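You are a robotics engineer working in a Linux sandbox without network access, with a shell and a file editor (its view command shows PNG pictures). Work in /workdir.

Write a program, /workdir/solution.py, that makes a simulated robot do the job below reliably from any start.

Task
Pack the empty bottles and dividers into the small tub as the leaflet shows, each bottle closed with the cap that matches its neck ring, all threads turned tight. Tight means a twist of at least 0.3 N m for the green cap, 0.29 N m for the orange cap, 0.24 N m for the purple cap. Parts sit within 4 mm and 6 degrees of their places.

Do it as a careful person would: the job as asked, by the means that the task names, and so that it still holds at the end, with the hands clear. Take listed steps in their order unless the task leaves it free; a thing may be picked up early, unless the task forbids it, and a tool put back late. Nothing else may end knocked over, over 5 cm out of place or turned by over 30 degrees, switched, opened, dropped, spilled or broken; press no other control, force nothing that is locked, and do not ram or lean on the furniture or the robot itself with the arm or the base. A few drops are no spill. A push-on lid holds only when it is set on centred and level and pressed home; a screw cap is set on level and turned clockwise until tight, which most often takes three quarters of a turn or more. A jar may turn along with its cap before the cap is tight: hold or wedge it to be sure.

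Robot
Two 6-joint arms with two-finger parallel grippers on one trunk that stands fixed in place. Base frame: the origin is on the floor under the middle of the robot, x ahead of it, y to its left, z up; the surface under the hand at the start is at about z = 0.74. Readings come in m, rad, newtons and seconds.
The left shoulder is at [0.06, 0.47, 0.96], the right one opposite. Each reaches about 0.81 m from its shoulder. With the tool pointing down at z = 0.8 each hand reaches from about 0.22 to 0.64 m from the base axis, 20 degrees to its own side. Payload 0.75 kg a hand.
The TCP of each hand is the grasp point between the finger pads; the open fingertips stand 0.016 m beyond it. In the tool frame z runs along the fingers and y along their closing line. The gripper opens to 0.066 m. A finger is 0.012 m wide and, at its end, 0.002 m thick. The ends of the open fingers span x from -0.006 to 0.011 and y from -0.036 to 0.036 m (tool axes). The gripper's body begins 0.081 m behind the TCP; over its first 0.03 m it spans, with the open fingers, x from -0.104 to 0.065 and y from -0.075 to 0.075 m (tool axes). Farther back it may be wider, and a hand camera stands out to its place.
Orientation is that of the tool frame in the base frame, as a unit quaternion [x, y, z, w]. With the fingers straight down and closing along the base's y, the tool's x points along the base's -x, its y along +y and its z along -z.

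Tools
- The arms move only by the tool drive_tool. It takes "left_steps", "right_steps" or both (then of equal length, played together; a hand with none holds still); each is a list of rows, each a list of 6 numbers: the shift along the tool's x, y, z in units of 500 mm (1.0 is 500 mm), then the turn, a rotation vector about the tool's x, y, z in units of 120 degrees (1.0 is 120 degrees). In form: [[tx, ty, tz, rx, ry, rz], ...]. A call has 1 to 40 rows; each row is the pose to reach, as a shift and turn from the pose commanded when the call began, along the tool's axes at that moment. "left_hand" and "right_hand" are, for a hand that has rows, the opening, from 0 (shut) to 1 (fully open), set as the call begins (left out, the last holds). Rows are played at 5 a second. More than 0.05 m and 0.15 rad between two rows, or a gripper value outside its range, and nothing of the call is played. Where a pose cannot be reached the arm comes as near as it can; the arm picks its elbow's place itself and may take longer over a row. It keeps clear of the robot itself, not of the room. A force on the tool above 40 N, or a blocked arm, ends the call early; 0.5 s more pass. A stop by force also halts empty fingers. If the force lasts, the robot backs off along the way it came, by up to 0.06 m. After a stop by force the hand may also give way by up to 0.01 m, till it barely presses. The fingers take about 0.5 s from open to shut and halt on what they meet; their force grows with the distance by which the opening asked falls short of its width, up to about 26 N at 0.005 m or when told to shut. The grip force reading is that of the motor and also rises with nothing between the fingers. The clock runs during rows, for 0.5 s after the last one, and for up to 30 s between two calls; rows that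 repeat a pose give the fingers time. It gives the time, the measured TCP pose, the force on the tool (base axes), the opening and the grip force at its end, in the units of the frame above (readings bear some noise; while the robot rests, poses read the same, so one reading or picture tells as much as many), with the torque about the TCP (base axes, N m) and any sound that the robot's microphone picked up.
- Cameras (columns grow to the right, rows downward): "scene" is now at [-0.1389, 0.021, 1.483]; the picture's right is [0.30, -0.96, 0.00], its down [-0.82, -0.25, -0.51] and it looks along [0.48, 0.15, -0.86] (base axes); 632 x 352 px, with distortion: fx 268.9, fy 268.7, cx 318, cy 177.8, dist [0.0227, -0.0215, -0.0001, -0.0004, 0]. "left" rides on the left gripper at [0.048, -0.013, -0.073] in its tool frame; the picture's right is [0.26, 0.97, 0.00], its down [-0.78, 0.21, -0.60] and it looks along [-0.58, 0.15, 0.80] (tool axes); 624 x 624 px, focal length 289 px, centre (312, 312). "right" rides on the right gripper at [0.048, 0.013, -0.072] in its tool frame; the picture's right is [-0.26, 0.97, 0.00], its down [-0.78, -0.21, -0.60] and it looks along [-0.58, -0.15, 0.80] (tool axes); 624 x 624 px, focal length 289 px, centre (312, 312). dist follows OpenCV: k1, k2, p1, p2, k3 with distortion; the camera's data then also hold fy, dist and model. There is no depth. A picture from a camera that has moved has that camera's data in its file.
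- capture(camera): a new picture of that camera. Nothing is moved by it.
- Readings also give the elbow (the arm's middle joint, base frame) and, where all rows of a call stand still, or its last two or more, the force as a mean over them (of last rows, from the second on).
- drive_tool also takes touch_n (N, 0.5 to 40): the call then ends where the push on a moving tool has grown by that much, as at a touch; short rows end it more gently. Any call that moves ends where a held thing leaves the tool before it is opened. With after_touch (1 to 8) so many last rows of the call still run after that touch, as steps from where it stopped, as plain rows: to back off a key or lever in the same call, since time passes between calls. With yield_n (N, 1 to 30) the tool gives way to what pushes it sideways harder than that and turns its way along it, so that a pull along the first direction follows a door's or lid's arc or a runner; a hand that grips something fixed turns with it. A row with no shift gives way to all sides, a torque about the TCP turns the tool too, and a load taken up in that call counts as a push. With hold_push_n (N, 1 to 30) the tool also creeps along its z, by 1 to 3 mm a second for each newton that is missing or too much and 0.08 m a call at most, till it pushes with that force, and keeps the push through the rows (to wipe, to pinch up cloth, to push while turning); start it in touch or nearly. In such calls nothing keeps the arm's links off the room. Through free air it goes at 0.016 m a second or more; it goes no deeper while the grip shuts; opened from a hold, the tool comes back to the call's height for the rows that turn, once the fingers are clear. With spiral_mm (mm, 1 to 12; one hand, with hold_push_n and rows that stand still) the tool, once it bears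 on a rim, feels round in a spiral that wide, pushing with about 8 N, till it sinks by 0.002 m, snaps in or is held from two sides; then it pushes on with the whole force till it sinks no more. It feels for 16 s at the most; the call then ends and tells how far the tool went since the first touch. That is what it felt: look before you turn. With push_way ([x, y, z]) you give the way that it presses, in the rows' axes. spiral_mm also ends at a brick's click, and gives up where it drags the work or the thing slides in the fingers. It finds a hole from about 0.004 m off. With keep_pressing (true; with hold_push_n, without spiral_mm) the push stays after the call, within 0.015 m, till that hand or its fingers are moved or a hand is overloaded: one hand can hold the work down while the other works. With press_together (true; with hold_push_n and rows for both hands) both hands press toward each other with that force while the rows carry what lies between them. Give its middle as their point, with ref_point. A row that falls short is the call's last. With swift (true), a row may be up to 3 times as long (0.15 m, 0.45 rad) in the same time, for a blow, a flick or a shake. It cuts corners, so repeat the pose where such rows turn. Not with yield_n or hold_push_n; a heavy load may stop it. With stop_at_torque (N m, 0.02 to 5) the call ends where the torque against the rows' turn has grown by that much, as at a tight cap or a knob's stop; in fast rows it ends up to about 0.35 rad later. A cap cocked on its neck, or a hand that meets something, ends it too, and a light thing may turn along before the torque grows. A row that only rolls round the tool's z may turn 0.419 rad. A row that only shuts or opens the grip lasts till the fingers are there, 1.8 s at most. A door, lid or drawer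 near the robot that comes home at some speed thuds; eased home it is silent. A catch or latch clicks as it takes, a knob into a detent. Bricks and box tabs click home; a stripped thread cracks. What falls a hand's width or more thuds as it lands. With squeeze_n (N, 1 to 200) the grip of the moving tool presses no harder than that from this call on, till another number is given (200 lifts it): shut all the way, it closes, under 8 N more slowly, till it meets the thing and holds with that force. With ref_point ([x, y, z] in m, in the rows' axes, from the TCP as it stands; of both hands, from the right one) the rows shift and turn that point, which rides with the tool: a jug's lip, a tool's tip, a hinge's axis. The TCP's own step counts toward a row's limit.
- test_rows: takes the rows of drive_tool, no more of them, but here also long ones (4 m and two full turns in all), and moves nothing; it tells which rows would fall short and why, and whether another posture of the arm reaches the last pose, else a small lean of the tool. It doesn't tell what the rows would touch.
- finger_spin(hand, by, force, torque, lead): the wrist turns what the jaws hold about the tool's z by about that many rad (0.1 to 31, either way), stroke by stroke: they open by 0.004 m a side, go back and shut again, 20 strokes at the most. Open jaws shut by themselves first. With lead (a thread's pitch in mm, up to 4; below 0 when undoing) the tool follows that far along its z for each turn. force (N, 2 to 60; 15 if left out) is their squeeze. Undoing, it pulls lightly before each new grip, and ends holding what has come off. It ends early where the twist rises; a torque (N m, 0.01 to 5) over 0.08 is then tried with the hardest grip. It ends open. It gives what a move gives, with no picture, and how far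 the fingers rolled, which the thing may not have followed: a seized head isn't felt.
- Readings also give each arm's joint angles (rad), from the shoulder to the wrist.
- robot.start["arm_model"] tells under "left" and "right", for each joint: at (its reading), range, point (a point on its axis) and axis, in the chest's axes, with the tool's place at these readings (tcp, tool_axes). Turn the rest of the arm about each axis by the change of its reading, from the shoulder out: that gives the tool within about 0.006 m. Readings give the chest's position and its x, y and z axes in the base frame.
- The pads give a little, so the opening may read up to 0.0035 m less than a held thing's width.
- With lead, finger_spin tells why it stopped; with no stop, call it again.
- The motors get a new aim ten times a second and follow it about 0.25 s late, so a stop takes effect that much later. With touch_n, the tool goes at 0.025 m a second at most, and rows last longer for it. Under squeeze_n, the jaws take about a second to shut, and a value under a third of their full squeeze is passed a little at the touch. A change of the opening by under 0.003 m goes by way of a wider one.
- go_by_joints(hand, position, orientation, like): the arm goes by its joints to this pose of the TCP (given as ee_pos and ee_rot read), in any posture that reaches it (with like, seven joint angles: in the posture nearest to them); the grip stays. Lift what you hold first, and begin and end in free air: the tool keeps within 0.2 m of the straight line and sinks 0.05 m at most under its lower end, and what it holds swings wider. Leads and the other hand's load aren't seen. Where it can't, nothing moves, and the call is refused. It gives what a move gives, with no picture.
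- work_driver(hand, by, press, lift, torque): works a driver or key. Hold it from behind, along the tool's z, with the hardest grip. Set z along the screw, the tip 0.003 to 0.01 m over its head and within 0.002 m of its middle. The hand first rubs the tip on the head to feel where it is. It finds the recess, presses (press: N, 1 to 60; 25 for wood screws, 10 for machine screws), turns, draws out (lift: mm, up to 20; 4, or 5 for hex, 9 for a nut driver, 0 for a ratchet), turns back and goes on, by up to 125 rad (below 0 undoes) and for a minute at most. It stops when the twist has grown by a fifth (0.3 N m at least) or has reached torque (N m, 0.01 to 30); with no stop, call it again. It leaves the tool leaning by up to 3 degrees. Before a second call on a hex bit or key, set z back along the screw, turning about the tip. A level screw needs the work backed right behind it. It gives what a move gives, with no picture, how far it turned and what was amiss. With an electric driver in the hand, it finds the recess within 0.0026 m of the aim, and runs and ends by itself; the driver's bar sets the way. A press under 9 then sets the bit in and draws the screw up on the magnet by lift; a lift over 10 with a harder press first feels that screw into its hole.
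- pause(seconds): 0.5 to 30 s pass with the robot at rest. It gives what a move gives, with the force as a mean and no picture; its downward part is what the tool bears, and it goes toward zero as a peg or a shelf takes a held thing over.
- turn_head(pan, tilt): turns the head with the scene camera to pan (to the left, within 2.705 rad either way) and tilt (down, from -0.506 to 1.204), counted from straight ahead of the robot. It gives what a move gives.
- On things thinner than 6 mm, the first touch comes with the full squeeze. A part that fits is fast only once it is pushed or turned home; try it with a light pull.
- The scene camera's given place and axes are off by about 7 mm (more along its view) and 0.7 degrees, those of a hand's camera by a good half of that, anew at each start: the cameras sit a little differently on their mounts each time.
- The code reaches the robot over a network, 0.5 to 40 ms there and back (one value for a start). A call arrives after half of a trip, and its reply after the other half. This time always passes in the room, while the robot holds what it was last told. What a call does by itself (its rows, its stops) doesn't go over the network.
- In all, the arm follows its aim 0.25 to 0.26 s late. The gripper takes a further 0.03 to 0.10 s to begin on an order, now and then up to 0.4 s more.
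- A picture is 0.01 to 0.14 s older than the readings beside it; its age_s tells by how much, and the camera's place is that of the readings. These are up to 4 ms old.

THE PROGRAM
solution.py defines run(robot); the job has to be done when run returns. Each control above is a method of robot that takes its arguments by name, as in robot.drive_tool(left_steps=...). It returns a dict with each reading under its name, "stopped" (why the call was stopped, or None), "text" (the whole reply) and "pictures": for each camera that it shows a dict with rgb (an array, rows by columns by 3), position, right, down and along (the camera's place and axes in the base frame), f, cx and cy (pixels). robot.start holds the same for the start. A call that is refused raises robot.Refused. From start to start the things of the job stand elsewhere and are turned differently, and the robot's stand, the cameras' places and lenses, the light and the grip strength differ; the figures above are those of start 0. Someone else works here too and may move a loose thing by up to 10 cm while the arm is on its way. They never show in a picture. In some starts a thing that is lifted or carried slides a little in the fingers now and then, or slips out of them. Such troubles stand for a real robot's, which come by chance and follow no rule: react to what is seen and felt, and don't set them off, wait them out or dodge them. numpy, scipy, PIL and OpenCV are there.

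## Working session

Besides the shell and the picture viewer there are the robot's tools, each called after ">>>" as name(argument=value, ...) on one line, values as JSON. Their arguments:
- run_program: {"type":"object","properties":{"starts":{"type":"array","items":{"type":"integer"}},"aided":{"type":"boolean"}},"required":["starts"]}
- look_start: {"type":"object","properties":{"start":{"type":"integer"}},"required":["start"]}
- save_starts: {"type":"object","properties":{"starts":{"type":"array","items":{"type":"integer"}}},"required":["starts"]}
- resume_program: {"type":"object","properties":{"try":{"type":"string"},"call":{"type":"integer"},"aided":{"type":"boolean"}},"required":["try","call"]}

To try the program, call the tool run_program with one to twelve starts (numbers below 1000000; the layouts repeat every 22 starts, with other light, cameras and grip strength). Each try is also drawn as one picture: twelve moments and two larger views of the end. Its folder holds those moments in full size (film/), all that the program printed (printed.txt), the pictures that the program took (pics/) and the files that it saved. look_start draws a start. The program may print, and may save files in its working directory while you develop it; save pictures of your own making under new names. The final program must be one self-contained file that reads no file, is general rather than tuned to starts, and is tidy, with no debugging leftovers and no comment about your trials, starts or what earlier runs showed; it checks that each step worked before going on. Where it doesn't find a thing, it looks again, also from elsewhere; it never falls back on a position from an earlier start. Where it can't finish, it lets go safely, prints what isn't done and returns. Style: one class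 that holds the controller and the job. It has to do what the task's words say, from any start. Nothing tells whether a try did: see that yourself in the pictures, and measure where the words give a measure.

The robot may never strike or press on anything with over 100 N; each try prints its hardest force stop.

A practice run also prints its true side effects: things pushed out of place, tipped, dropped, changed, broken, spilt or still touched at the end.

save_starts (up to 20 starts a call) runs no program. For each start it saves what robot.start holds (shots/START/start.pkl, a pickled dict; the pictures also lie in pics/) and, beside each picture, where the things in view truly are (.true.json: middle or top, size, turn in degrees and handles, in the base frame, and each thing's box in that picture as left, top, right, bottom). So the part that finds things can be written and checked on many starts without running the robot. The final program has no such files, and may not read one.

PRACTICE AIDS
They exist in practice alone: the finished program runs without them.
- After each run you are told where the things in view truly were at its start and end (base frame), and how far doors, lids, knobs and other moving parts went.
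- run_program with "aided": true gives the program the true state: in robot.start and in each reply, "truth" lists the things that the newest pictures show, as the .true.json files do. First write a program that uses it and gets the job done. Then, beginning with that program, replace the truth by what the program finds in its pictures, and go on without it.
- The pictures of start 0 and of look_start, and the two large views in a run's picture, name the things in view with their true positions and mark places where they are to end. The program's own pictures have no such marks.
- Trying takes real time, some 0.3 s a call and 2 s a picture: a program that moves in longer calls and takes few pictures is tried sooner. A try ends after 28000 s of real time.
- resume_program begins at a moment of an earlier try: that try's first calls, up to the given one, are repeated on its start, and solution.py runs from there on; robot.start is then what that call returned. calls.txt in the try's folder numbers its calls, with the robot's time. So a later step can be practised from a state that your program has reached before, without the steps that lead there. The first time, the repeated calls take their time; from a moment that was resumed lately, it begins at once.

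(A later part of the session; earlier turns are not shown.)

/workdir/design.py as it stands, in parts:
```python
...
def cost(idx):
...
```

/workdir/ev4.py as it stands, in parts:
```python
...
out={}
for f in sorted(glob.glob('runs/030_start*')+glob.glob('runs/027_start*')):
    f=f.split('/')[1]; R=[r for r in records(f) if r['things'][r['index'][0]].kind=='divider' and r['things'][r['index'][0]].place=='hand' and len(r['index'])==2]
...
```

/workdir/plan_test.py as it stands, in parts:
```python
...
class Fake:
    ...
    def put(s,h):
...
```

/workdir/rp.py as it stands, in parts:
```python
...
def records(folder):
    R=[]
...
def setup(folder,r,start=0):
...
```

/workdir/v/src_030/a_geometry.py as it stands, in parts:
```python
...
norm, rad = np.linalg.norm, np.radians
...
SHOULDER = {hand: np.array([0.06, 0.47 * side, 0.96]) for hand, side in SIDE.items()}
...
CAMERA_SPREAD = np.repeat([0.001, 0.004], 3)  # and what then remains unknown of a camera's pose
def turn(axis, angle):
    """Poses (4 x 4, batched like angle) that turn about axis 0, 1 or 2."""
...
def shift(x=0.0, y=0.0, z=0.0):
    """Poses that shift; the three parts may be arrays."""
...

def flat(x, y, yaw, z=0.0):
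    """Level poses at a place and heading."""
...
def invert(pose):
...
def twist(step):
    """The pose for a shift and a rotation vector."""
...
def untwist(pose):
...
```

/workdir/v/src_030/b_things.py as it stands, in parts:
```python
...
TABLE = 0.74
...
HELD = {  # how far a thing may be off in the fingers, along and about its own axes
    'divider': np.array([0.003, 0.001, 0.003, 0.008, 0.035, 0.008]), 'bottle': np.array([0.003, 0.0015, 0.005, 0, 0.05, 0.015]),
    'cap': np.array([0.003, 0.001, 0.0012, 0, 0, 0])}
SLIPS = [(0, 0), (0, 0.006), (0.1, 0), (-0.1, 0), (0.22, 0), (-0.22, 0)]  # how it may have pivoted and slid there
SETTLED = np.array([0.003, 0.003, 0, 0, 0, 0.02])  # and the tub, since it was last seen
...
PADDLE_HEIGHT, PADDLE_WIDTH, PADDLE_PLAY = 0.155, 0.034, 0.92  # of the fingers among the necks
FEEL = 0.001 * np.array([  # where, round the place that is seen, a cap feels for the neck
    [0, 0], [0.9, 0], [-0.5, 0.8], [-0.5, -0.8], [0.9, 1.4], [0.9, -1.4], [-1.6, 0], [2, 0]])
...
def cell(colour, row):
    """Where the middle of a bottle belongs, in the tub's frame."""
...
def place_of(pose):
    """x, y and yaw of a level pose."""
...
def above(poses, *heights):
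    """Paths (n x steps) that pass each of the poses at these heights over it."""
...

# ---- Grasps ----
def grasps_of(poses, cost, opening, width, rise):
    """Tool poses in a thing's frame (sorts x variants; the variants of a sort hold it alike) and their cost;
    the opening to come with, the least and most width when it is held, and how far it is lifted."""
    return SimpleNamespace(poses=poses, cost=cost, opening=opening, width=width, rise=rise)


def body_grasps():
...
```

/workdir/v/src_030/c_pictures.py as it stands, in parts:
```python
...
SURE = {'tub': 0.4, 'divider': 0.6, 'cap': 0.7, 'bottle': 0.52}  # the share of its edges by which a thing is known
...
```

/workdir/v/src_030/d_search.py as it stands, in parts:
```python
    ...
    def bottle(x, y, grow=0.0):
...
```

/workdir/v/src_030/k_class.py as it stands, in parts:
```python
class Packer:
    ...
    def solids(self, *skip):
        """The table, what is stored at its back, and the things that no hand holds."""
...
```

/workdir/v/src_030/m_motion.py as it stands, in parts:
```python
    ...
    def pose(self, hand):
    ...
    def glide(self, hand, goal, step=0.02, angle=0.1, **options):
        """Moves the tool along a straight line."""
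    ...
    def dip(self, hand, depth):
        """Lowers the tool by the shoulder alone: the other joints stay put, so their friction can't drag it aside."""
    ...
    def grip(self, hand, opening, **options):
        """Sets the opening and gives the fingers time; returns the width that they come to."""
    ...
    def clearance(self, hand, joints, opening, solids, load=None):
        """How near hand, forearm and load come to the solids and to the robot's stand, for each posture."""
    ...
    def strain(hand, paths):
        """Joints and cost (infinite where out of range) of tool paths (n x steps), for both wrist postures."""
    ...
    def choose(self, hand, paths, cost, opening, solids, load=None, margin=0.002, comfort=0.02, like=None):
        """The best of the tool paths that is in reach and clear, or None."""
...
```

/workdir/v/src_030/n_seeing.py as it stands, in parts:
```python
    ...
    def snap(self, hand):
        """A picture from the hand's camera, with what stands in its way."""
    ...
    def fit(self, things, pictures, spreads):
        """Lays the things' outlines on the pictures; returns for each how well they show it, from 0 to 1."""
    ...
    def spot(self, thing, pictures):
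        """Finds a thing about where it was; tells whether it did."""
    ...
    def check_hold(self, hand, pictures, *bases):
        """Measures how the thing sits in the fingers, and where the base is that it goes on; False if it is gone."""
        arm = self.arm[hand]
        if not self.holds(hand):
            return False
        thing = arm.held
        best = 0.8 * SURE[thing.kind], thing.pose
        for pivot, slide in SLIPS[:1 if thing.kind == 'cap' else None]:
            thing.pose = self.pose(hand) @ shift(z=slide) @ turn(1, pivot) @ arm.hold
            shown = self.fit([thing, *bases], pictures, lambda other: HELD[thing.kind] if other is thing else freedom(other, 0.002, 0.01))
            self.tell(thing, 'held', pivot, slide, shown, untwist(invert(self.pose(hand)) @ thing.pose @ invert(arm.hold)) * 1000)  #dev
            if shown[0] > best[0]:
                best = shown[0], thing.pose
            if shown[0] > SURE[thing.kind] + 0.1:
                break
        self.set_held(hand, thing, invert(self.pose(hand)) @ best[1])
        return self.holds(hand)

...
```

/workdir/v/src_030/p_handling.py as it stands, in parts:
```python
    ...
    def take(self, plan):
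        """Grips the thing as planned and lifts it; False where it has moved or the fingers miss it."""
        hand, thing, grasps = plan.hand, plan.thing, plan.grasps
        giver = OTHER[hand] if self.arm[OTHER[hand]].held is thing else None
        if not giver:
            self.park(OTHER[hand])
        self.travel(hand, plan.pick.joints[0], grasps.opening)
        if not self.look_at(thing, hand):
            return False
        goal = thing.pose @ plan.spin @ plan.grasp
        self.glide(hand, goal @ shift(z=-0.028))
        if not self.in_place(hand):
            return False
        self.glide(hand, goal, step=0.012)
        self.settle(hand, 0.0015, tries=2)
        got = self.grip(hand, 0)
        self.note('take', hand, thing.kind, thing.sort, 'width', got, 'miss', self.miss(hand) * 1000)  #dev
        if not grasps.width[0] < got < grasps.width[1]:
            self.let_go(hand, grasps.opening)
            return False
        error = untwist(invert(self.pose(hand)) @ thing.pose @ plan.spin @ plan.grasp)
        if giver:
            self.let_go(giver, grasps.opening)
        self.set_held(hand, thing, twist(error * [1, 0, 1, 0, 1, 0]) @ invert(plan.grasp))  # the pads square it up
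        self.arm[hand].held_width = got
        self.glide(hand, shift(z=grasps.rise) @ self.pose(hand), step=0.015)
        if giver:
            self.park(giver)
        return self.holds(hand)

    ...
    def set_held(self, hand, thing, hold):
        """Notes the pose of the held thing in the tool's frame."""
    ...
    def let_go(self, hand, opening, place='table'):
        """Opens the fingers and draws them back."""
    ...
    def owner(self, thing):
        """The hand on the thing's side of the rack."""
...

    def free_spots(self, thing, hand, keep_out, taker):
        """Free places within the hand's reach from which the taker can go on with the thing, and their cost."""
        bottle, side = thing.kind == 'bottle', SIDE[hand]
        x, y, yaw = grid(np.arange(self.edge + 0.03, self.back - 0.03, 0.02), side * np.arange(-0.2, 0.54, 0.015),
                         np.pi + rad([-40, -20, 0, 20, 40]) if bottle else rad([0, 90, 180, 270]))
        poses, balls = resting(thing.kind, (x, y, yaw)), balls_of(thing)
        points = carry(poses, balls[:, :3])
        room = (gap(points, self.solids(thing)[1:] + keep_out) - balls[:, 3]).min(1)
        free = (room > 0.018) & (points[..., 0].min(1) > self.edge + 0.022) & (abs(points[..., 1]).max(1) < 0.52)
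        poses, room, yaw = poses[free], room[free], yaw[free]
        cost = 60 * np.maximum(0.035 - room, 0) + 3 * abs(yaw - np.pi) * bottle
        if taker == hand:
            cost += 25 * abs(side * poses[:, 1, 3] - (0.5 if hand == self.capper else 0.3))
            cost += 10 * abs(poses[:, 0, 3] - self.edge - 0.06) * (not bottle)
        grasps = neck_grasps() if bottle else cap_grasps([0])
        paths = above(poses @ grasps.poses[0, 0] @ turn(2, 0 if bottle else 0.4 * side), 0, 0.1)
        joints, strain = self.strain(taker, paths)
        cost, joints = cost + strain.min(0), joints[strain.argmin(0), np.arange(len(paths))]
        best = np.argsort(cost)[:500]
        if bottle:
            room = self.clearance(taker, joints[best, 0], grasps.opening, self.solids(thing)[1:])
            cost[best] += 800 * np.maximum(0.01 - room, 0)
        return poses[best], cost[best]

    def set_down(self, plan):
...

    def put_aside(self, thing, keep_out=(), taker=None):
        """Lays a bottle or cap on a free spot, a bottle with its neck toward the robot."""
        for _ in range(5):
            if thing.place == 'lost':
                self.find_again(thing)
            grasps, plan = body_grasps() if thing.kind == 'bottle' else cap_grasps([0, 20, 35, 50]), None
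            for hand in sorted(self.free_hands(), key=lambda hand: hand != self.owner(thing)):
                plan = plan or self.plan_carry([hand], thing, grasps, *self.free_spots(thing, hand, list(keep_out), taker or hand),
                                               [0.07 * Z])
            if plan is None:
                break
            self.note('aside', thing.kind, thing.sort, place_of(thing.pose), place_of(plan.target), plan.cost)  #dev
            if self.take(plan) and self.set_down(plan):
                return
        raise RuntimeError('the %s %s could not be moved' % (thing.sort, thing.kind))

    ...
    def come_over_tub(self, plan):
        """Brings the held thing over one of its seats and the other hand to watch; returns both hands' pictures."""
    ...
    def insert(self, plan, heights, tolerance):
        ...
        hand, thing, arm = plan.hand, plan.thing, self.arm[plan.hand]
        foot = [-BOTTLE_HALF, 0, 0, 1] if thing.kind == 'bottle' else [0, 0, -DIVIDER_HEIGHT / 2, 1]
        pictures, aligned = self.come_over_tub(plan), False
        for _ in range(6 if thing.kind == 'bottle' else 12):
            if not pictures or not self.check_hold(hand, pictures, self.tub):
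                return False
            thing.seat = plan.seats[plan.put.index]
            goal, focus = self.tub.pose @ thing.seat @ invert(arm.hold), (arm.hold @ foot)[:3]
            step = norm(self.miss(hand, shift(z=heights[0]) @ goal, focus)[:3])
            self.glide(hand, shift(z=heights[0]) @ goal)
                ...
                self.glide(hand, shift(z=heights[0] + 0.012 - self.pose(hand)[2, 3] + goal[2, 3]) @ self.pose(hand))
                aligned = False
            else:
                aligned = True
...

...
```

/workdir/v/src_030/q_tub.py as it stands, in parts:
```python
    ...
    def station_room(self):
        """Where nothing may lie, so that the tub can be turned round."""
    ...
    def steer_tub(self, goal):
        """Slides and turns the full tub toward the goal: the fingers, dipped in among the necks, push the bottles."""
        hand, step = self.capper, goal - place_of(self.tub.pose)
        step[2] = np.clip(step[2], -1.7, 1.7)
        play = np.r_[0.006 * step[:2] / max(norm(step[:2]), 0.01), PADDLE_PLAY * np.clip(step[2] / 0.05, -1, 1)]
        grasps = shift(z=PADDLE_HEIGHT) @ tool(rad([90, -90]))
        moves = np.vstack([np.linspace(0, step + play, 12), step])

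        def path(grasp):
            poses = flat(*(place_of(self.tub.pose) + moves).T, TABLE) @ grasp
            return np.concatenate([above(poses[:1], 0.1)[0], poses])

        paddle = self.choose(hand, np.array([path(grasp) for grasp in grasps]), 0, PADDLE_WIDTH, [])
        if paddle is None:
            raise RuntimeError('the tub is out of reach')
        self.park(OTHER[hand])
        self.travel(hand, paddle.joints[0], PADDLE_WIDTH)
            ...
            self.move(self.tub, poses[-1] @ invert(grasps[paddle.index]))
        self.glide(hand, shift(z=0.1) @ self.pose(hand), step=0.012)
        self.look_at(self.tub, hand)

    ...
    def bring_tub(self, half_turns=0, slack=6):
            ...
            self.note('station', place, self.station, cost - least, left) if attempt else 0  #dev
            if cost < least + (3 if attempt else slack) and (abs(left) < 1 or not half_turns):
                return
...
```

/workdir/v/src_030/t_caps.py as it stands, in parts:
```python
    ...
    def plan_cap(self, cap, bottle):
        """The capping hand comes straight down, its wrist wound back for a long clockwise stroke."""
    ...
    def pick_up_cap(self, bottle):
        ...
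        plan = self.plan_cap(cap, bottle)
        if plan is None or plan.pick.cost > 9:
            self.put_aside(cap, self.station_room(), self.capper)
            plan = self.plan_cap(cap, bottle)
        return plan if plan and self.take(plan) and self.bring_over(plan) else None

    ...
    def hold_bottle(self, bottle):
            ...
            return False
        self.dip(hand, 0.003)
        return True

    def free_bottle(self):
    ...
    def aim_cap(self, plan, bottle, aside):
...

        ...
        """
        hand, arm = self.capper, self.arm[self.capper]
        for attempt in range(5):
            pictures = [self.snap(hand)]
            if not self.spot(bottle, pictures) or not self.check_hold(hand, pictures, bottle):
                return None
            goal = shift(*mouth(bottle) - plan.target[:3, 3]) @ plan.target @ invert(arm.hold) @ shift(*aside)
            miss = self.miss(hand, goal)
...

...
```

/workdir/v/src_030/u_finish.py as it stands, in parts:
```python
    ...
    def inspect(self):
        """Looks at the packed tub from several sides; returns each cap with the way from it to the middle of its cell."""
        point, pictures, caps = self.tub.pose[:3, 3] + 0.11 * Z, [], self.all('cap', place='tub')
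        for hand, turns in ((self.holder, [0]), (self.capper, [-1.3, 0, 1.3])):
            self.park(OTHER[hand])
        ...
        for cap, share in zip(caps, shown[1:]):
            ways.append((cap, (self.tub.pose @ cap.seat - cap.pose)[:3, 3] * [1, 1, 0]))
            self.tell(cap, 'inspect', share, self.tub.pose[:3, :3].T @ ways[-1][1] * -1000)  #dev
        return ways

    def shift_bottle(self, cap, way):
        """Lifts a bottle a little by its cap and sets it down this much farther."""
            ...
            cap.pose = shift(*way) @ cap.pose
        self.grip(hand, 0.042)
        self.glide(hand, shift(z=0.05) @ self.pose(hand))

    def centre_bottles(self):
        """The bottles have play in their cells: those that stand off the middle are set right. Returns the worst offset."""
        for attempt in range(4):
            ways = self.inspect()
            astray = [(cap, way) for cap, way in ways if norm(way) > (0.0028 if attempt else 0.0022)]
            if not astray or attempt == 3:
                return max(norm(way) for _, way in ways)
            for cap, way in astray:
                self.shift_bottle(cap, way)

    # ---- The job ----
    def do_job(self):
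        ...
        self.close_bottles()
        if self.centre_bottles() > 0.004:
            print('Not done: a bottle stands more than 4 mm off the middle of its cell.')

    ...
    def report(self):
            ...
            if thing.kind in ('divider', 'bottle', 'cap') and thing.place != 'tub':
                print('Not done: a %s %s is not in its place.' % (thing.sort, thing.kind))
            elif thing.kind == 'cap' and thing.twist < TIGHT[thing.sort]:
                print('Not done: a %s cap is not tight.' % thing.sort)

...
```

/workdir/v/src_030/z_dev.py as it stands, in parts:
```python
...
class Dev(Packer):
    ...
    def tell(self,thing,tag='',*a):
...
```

```bash
cd /workdir; cat > ev5.py <<'E'
from rp import *
import glob
out={}
for f in sorted(glob.glob('runs/030_start*')+glob.glob('runs/027_start*')):
    f=f.split('/')[1]; R=[r for r in records(f) if len(r['index'])==7]
    if not R: continue
    r0=R[-1]; T=r0['truth']; u=[t for t in T if t['name'].endswith('tub')][0]
    yaws=[t['yaw'] for t in T if t['name'].endswith('divider')]+[u['yaw']]; yaw=rad(u['yaw']+np.mean([(y-u['yaw']+45)%90-45 for y in yaws]))
    c=np.mean([u['centre'][:2]],0)
    for v in 'abc':
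        r=pickle.loads(pickle.dumps(r0)); b,Th,P=setup(f,r); tub=Th[0]
        st=SETTLED.copy(); sc=[0.003,0.003,0.001,0,0,0]
        if v=='b': st[2]=0.003; sc[2]=0.003
        if v=='c':
            st[2]=0.003; sc[2]=0.003
            import lib; old=lib.CAMERA_SPREAD.copy(); lib.CAMERA_SPREAD[:]=np.repeat([0.002,0.008],3)
        q=b.fit(Th,P,lambda t: st if t is tub else sc)
        if v=='c': lib.CAMERA_SPREAD[:]=old
        U=flat(*c,yaw); U=U@turn(2,np.pi*(U[:3,0]@tub.pose[:3,0]<0)); E=[]
        for cap in Th[1:]:
            t=min([t for t in T if t['name'].endswith('bottle')],key=lambda t:norm(np.array(t['centre'][:2])-cap.pose[:2,3]))
            E.append(U[:2,:2]@((invert(tub.pose)@cap.pose)[:2,3]-(invert(U)@[*t['centre'],1])[:2])*1000)
        E=np.array(E); E[:,1]*=np.sign(c[1]); out.setdefault(v,[]).append(E)
        print(f,v,len(P),'mean',E.mean(0).round(1),'max',norm(E,axis=1).max().round(1),'z %.1f %.1f'%((tub.pose[2,3]-TABLE)*1000,np.mean([t.pose[2,3]-tub.pose[2,3] for t in Th[1:]])*1000),'q %.2f'%min(q),end=' | ' if v!='c' else '\n')
for v,E in out.items():
    E=np.array(E); print(v,'mean',E.mean((0,1)).round(2),'rms common',np.sqrt((E.mean(1)**2).mean(0)).round(2),'rms',np.sqrt((E**2).mean((0,1))).round(2))
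E
python3 ev5.py | sed 's/| 0[0-9]*_start[0-9]* /| /g'
```

```text
027_start16 a 4 mean [-0.6  0.7] max 2.0 z 0.0 186.7 q 0.85 | b 4 mean [-0.5  0.7] max 1.9 z -0.5 186.7 q 0.88 | c 4 mean [-0.6  0.6] max 2.1 z -1.0 187.1 q 0.89
027_start17 a 4 mean [-0.9  1.2] max 2.1 z 0.0 187.2 q 0.89 | b 4 mean [-0.9  1.2] max 2.1 z 0.4 186.7 q 0.90 | c 4 mean [-0.9  1.1] max 2.4 z -0.1 187.0 q 0.90
027_start4 a 4 mean [-0.3 -0.2] max 1.4 z 0.0 187.2 q 0.83 | b 4 mean [-0.4 -0.1] max 1.4 z 1.4 186.1 q 0.85 | c 4 mean [-0.6  0. ] max 2.0 z 1.0 186.1 q 0.85
027_start5 a 4 mean [-0.1  0.7] max 1.1 z 0.0 187.5 q 0.84 | b 4 mean [-0.1  0.8] max 1.3 z 1.4 186.4 q 0.83 | c 4 mean [-0.2  0.7] max 1.3 z 0.8 187.0 q 0.84
030_start18 a 4 mean [0.7 1.5] max 2.4 z 0.0 187.2 q 0.88 | b 4 mean [0.6 1.5] max 2.4 z 1.3 186.3 q 0.86 | c 4 mean [0.3 1.3] max 2.1 z 1.0 186.4 q 0.86
030_start20 a 4 mean [-0.9  1.3] max 2.3 z 0.0 186.6 q 0.84 | b 4 mean [-0.9  1.3] max 2.2 z 0.8 185.6 q 0.84 | c 4 mean [-1.   1.2] max 2.2 z 0.1 186.2 q 0.86
030_start21 a 4 mean [-0.9  0.2] max 2.2 z 0.0 187.4 q 0.87 | b 4 mean [-1.   0.2] max 2.4 z 0.5 186.9 q 0.89 | c 4 mean [-1.1  0.3] max 2.8 z 0.3 186.7 q 0.87
030_start22 a 4 mean [-0.5  1.1] max 1.6 z 0.0 186.4 q 0.88 | b 4 mean [-0.4  1.1] max 1.5 z -0.7 186.5 q 0.88 | c 4 mean [-0.4  0.9] max 1.6 z -1.4 186.8 q 0.88
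030_start29 a 4 mean [-0.5 -0.2] max 1.5 z 0.0 186.7 q 0.74 | b 4 mean [-0.5 -0.1] max 1.5 z 0.7 185.9 q 0.75 | c 4 mean [-0.4  0. ] max 1.5 z 0.1 186.1 q 0.74
030_start30 a 4 mean [-1.   0.2] max 1.7 z 0.0 187.1 q 0.79 | b 4 mean [-1.3  0.3] max 2.2 z 2.1 185.6 q 0.80 | c 4 mean [-1.5  0.4] max 2.9 z 1.9 185.3 q 0.81
030_start31 a 4 mean [-0.1  1.3] max 2.0 z 0.0 186.8 q 0.91 | b 4 mean [-0.1  1.4] max 2.1 z 1.2 185.8 q 0.88 | c 4 mean [-0.3  1.3] max 2.1 z 0.5 186.3 q 0.93
030_start34 a 4 mean [-0.4  1.2] max 1.9 z 0.0 186.8 q 0.87 | b 4 mean [-0.3  1.2] max 1.9 z 0.0 186.5 q 0.88 | c 4 mean [-0.6  1. ] max 2.1 z -0.7 187.0 q 0.86
030_start37 a 4 mean [-1.  -0.3] max 1.7 z 0.0 187.0 q 0.83 | b 4 mean [-1.4 -0. ] max 2.4 z 2.5 185.1 q 0.87 | c 4 mean [-1.4 -0. ] max 2.8 z 2.0 185.1 q 0.86
a mean [-0.5   0.66] rms common [0.68 0.92] rms [0.83 1.04]
b mean [-0.55  0.74] rms common [0.75 0.94] rms [0.92 1.07]
c mean [-0.67  0.68] rms common [0.83 0.83] rms [1.08 1.04]
```

```bash
cd /workdir; cat > /tmp/ed.py <<'E'
import re
def sub(f,a,b,n=1):
    s=open('src/'+f).read(); assert s.count(a)>=1,(f,a); assert n!=1 or s.count(a)==1,(f,a,s.count(a)); open('src/'+f,'w').write(s.replace(a,b))
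E
cat > /tmp/e1.py <<'E'
exec(open('/tmp/ed.py').read())
# 1 dividers: squared start
sub('b_things.py',"[0.003, 0.001, 0.003, 0.008, 0.035, 0.008]","[0.003, 0.001, 0.003, 0.004, 0.035, 0.004]")
sub('b_things.py',"# ---- Grasps ----\n",'''# ---- Grasps ----
def squared(hold, grasp):
    """The pose in the tool's frame that the pads leave to a thing: it can only slide and pivot between them."""
    return twist(untwist(hold @ grasp) * [1, 0, 1, 0, 1, 0]) @ invert(grasp)


''')
sub('p_handling.py',"""        error = untwist(invert(self.pose(hand)) @ thing.pose @ plan.spin @ plan.grasp)
        if giver:
            self.let_go(giver, grasps.opening)
        self.set_held(hand, thing, twist(error * [1, 0, 1, 0, 1, 0]) @ invert(plan.grasp))  # the pads square it up
        self.arm[hand].held_width = got
""","""        hold = squared(invert(self.pose(hand)) @ thing.pose @ plan.spin, plan.grasp)
        if giver:
            self.let_go(giver, grasps.opening)
        self.set_held(hand, thing, hold)
        self.arm[hand].grasp, self.arm[hand].held_width = plan.grasp, got
""")
sub('n_seeing.py',"""        best = 0.8 * SURE[thing.kind], thing.pose
        for pivot, slide in SLIPS[:1 if thing.kind == 'cap' else None]:
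            thing.pose = self.pose(hand) @ shift(z=slide) @ turn(1, pivot) @ arm.hold
""","""        best = 0.8 * SURE[thing.kind], thing.pose
        hold = squared(arm.hold, arm.grasp) if thing.kind == 'divider' else arm.hold
        for pivot, slide in SLIPS[:1 if thing.kind == 'cap' else None]:
            thing.pose = self.pose(hand) @ shift(z=slide) @ turn(1, pivot) @ hold
""")
# 2 feel for dividers
sub('p_handling.py',"""        pictures, aligned = self.come_over_tub(plan), False
        for _ in range(6 if thing.kind == 'bottle' else 12):""","""        pictures, aligned, blocked = self.come_over_tub(plan), False, 0
        for _ in range(6 if thing.kind == 'bottle' else 2 * len(FEEL)):""")
sub('p_handling.py',"""            goal, focus = self.tub.pose @ thing.seat @ invert(arm.hold), (arm.hold @ foot)[:3]
""","""            goal = self.tub.pose @ shift(*FEEL[max(blocked - 1, 0)]) @ thing.seat @ invert(arm.hold)
            focus = (arm.hold @ foot)[:3]
""")
sub('p_handling.py',"""                aligned = False
            else:""","""                aligned, blocked = False, blocked + 1
            else:""")
sub('b_things.py',"a cap feels for the neck","a part feels for its way in")
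# 3 steering
sub('q_tub.py',"""        play = np.r_[0.006 * step[:2] / max(norm(step[:2]), 0.01), PADDLE_PLAY * np.clip(step[2] / 0.05, -1, 1)]
""","""        slack = 0.006 if abs(step[2]) > 0.4 else 0.015  # a long turn wedges the fingers between two bottles
        play = np.r_[slack * step[:2] / max(norm(step[:2]), 0.01), PADDLE_PLAY * np.clip(step[2] / 0.05, -1, 1)]
""")
sub('q_tub.py',"""            if cost < least + (3 if attempt else slack) and (abs(left) < 1 or not half_turns):""",
"""            if cost < least + (max(3, attempt + 1) if attempt else slack) and (abs(left) < 1 or not half_turns):""")
# 6, 7 caps
sub('t_caps.py',"""        self.dip(hand, 0.003)
        return True""","""        self.dip(hand, 0.003)
        bottle.pose = self.tub.pose @ bottle.seat  # from the side, its distance does not show well
        return True""")
sub('t_caps.py',"""        hand, arm = self.capper, self.arm[self.capper]
        for attempt in range(5):
            pictures = [self.snap(hand)]
            if not self.spot(bottle, pictures) or not self.check_hold(hand, pictures, bottle):
                return None
""","""        hand, arm, goal = self.capper, self.arm[self.capper], None
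        for _ in range(6):
            pictures = [self.snap(hand)]
            if not self.spot(bottle, pictures):
                goal = None
                self.glide(hand, plan.put.path[0])
                continue
            if not self.check_hold(hand, pictures, bottle):
                return None
""")
sub('t_caps.py',"""        if plan is None or plan.pick.cost > 9:
            self.put_aside(cap, self.station_room(), self.capper)
            plan = self.plan_cap(cap, bottle)
""","""        for hand in (self.owner(cap), self.capper):
            if plan is None or plan.pick.cost > 9:
                self.put_aside(cap, self.station_room(), self.capper, hand)
                plan = self.plan_cap(cap, bottle)
""")
# free spots
sub('p_handling.py',"""    def put_aside(self, thing, keep_out=(), taker=None):
        \"\"\"Lays a bottle or cap on a free spot, a bottle with its neck toward the robot.\"\"\"
""","""    def put_aside(self, thing, keep_out, taker=None, first=None):
        \"\"\"Lays a bottle or cap on a free spot, a bottle if possible with its neck toward the robot.\"\"\"
""")
sub('p_handling.py',"key=lambda hand: hand != self.owner(thing)):","key=lambda hand: hand != (first or self.owner(thing))):")
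sub('p_handling.py',"list(keep_out)","keep_out")
sub('p_handling.py',"np.pi + rad([-40, -20, 0, 20, 40]) if bottle else rad([0, 90, 180, 270]))","rad([140, 160, 180, 200, 220, 0] if bottle else [0, 90, 180, 270]))")
sub('p_handling.py',"""        cost, joints = cost + strain.min(0), joints[strain.argmin(0), np.arange(len(paths))]
        best = np.argsort(cost)[:500]
        if bottle:
            room = self.clearance(taker, joints[best, 0], grasps.opening, self.solids(thing)[1:])
            cost[best] += 800 * np.maximum(0.01 - room, 0)
        return poses[best], cost[best]
""","""        if bottle:
            joints = joints[strain.argmin(0), np.arange(len(paths)), 0]
            cost += 800 * np.maximum(0.01 - self.clearance(taker, joints, grasps.opening, self.solids(thing)[1:]), 0)
        return poses, cost + np.minimum(strain.min(0), 100 * norm(poses[:, :3, 3] - SHOULDER[taker], axis=1))
""")
# finish
sub('u_finish.py',"((self.holder, [0]),","((self.holder, [-0.7, 0.7]),")
sub('u_finish.py',"""            ways.append((cap, (self.tub.pose @ cap.seat - cap.pose)[:3, 3] * [1, 1, 0]))
            self.tell(cap, 'inspect', share, self.tub.pose[:3, :3].T @ ways[-1][1] * -1000)  #dev
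""","""            self.tell(cap, 'inspect', share, (invert(self.tub.pose) @ cap.pose - cap.seat)[:3, 3] * 1000)  #dev
            if share > 0.55:
                ways.append((cap, (self.tub.pose @ cap.seat - cap.pose)[:3, 3] * [1, 1, 0]))
""")
sub('u_finish.py',"returns each cap with the way from it to the middle of its cell.","returns each cap that shows, with the way to the middle of its cell.")
sub('u_finish.py',"""        self.grip(hand, 0.042)
        self.glide(hand, shift(z=0.05) @ self.pose(hand))
""","""        low = self.pose(hand)
        for opening in (0.046, 0.056):  # a bottle that clings to a finger is set back
            self.glide(hand, low) if opening > 0.05 else None
            self.grip(hand, opening)
            self.glide(hand, shift(z=0.05) @ low)
            if self.spot(cap, [self.snap(hand)]):
                break
""")
sub('u_finish.py',"""those that stand off the middle are set right. Returns the worst offset.""","""those off the middle are set right. Tells whether all are seen there.""")
sub('u_finish.py',"""            astray = [(cap, way) for cap, way in ways if norm(way) > (0.0028 if attempt else 0.0022)]
            if not astray or attempt == 3:
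                return max(norm(way) for _, way in ways)
            for cap, way in astray:
                self.shift_bottle(cap, way)
""","""            astray = [(cap, way) for cap, way in ways if norm(way) > limit]
            if not astray and len(ways) == 6:
                return True
            for cap, way in astray:
                self.shift_bottle(cap, way)
        return False
""")
sub('u_finish.py',"        for attempt in range(4):\n            ways","        for limit in (0.002, 0.0024, 0.0026, 0.003, 0.004):\n            ways")
sub('u_finish.py',"""        if self.centre_bottles() > 0.004:
            print('Not done: a bottle stands more than 4 mm off the middle of its cell.')""","""        if not self.centre_bottles():
            print('Not done: a bottle is not seen within 4 mm of the middle of its cell.')""")
E
python3 /tmp/e1.py && python3 - <<'E'
exec(open('/tmp/ed.py').read())
sub('u_finish.py',"""        for opening in (0.046, 0.056):  # a bottle that clings to a finger is set back
            self.glide(hand, low) if opening > 0.05 else None
            self.grip(hand, opening)
            self.glide(hand, shift(z=0.05) @ low)
            if self.spot(cap, [self.snap(hand)]):
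                break
""","""        self.grip(hand, 0.046)
        self.glide(hand, shift(z=0.05) @ low)
        if not self.spot(cap, [self.snap(hand)]):  # the bottle may have come along on a finger
            self.glide(hand, low, step=0.012)
            self.grip(hand, 0.056)
            self.glide(hand, shift(z=0.05) @ low, step=0.012)
""")
E
python3 build.py dev t/full.py; cat t/full.py t/p6.py; time python3 rnd.py '[5,43,80,111,115,118,181,212]'
```

```text
def run(robot): dev_run(robot,Dev,lambda b:b.run())
b.choose_sides()
b.things.sort(key=lambda t:-t.pose[0,3] if t.kind=='divider' else -9)
try: b.pack_dividers(); b.pack_bottles(); b.close_bottles(); b.centre_bottles()
except RuntimeError: print([f.name for f in traceback.extract_tb(sys.exc_info()[2])],b.log[-3:]); raise
finally: print('  asides',sum(l.startswith('aside') for l in b.log),'drags',sum(l.startswith('drag') for l in b.log),[l[6:] for l in b.log if l.startswith(('route'))],'holds',max([float(l.split()[1]) for l in b.log if l.startswith('hold')],default=0))
5 r edge 0.315 546 0 2.8 
43 l edge 0.229 511 0 3.8 
80 l edge 0.315 502 0 3.7 
111 r edge 0.297 533 0 2.6 
115 r edge 0.315 515 0 2.8 
118 l edge 0.281 524 0 3.2 
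181 r edge 0.315 535 -0.0 3.5 
212 l edge 0.314 489 0 3.7 
real	2m16.816s
user	2m15.892s
sys	0m1.030s
```

```bash
cd /workdir; python3 - <<'E'
exec(open('/tmp/ed.py').read())
sub('u_finish.py',"'Not done: a %s %s is not in its place.'","'Not done: one %s %s is not in its place.'")
sub('u_finish.py',"'Not done: a %s cap is not tight.'","'Not done: one %s cap is not tight.'")
sub('q_tub.py',"""        hand, step = self.capper, goal - place_of(self.tub.pose)
""","""        step = goal - place_of(self.tub.pose)
""")
sub('q_tub.py',"""        paddle = self.choose(hand, np.array([path(grasp) for grasp in grasps]), 0, PADDLE_WIDTH, [])
        if paddle is None:
            raise RuntimeError('the tub is out of reach')
""","""        paths = np.array([path(grasp) for grasp in grasps])
        paddle = self.choose(self.capper, paths, 0, PADDLE_WIDTH, []) or self.choose(self.holder, paths, 0, PADDLE_WIDTH, [])
        if paddle is None:
            raise RuntimeError('the tub is out of reach')
        hand = paddle.hand
""")
sub('q_tub.py',"above(poses[:1], 0.1)[0]","above(poses[:1], 0.085)[0]")
sub('q_tub.py',"shift(z=0.1) @ self.pose(hand), step=0.012)","shift(z=0.085) @ self.pose(hand), step=0.012)")
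E
python3 build.py dev t/full.py; time bash pt.sh t/p6.py | grep -v asides | cut -c1-150
```

```text
0 right [ 0.38   -0.175   0.4538] calls 512 t 1094 cpu 17 
1 right [ 0.42   -0.2     0.4538] calls 526 t 1121 cpu 15 
2 right [ 0.385  -0.175   0.4538] calls 479 t 1047 cpu 15 
3 left [0.39   0.175  2.6878] calls 474 t 1025 cpu 11 
4 left [0.38   0.175  2.6878] calls 482 t 1047 cpu 13 
5 right [ 0.41   -0.195   0.5061] calls 517 t 1118 cpu 22 
6 left [0.38   0.175  2.6878] calls 505 t 1087 cpu 16 
7 left [0.38   0.18   2.6878] calls 465 t 1005 cpu 14 
8 left [0.385  0.175  2.6878] calls 482 t 1028 cpu 14 
9 right [ 0.38   -0.175   0.4538] calls 469 t 1014 cpu 16 
10 right [ 0.38   -0.175   0.4538] calls 473 t 1023 cpu 15 
11 right [ 0.38   -0.195   0.4014] calls 480 t 1042 cpu 16 
12 right [ 0.38   -0.175   0.4538] calls 499 t 1070 cpu 15 
13 left [0.38   0.175  2.6878] calls 473 t 1004 cpu 16 
14 left [0.41   0.18   2.6354] calls 475 t 1033 cpu 13 
15 left [0.38   0.175  2.6878] calls 469 t 1006 cpu 12 
16 right [ 0.38   -0.175   0.4538] calls 506 t 1087 cpu 16 
17 right [ 0.385  -0.175   0.4538] calls 493 t 1077 cpu 16 
18 right [ 0.405  -0.18    0.5061] calls 523 t 1135 cpu 18 
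19 left [0.38   0.175  2.6878] calls 477 t 1043 cpu 15 
20 right [ 0.395  -0.175   0.5061] calls 510 t 1100 cpu 19 
21 left [0.37   0.185  2.7402] calls 465 t 1007 cpu 14 
real	2m50.185s
user	5m32.515s
sys	0m2.391s
```

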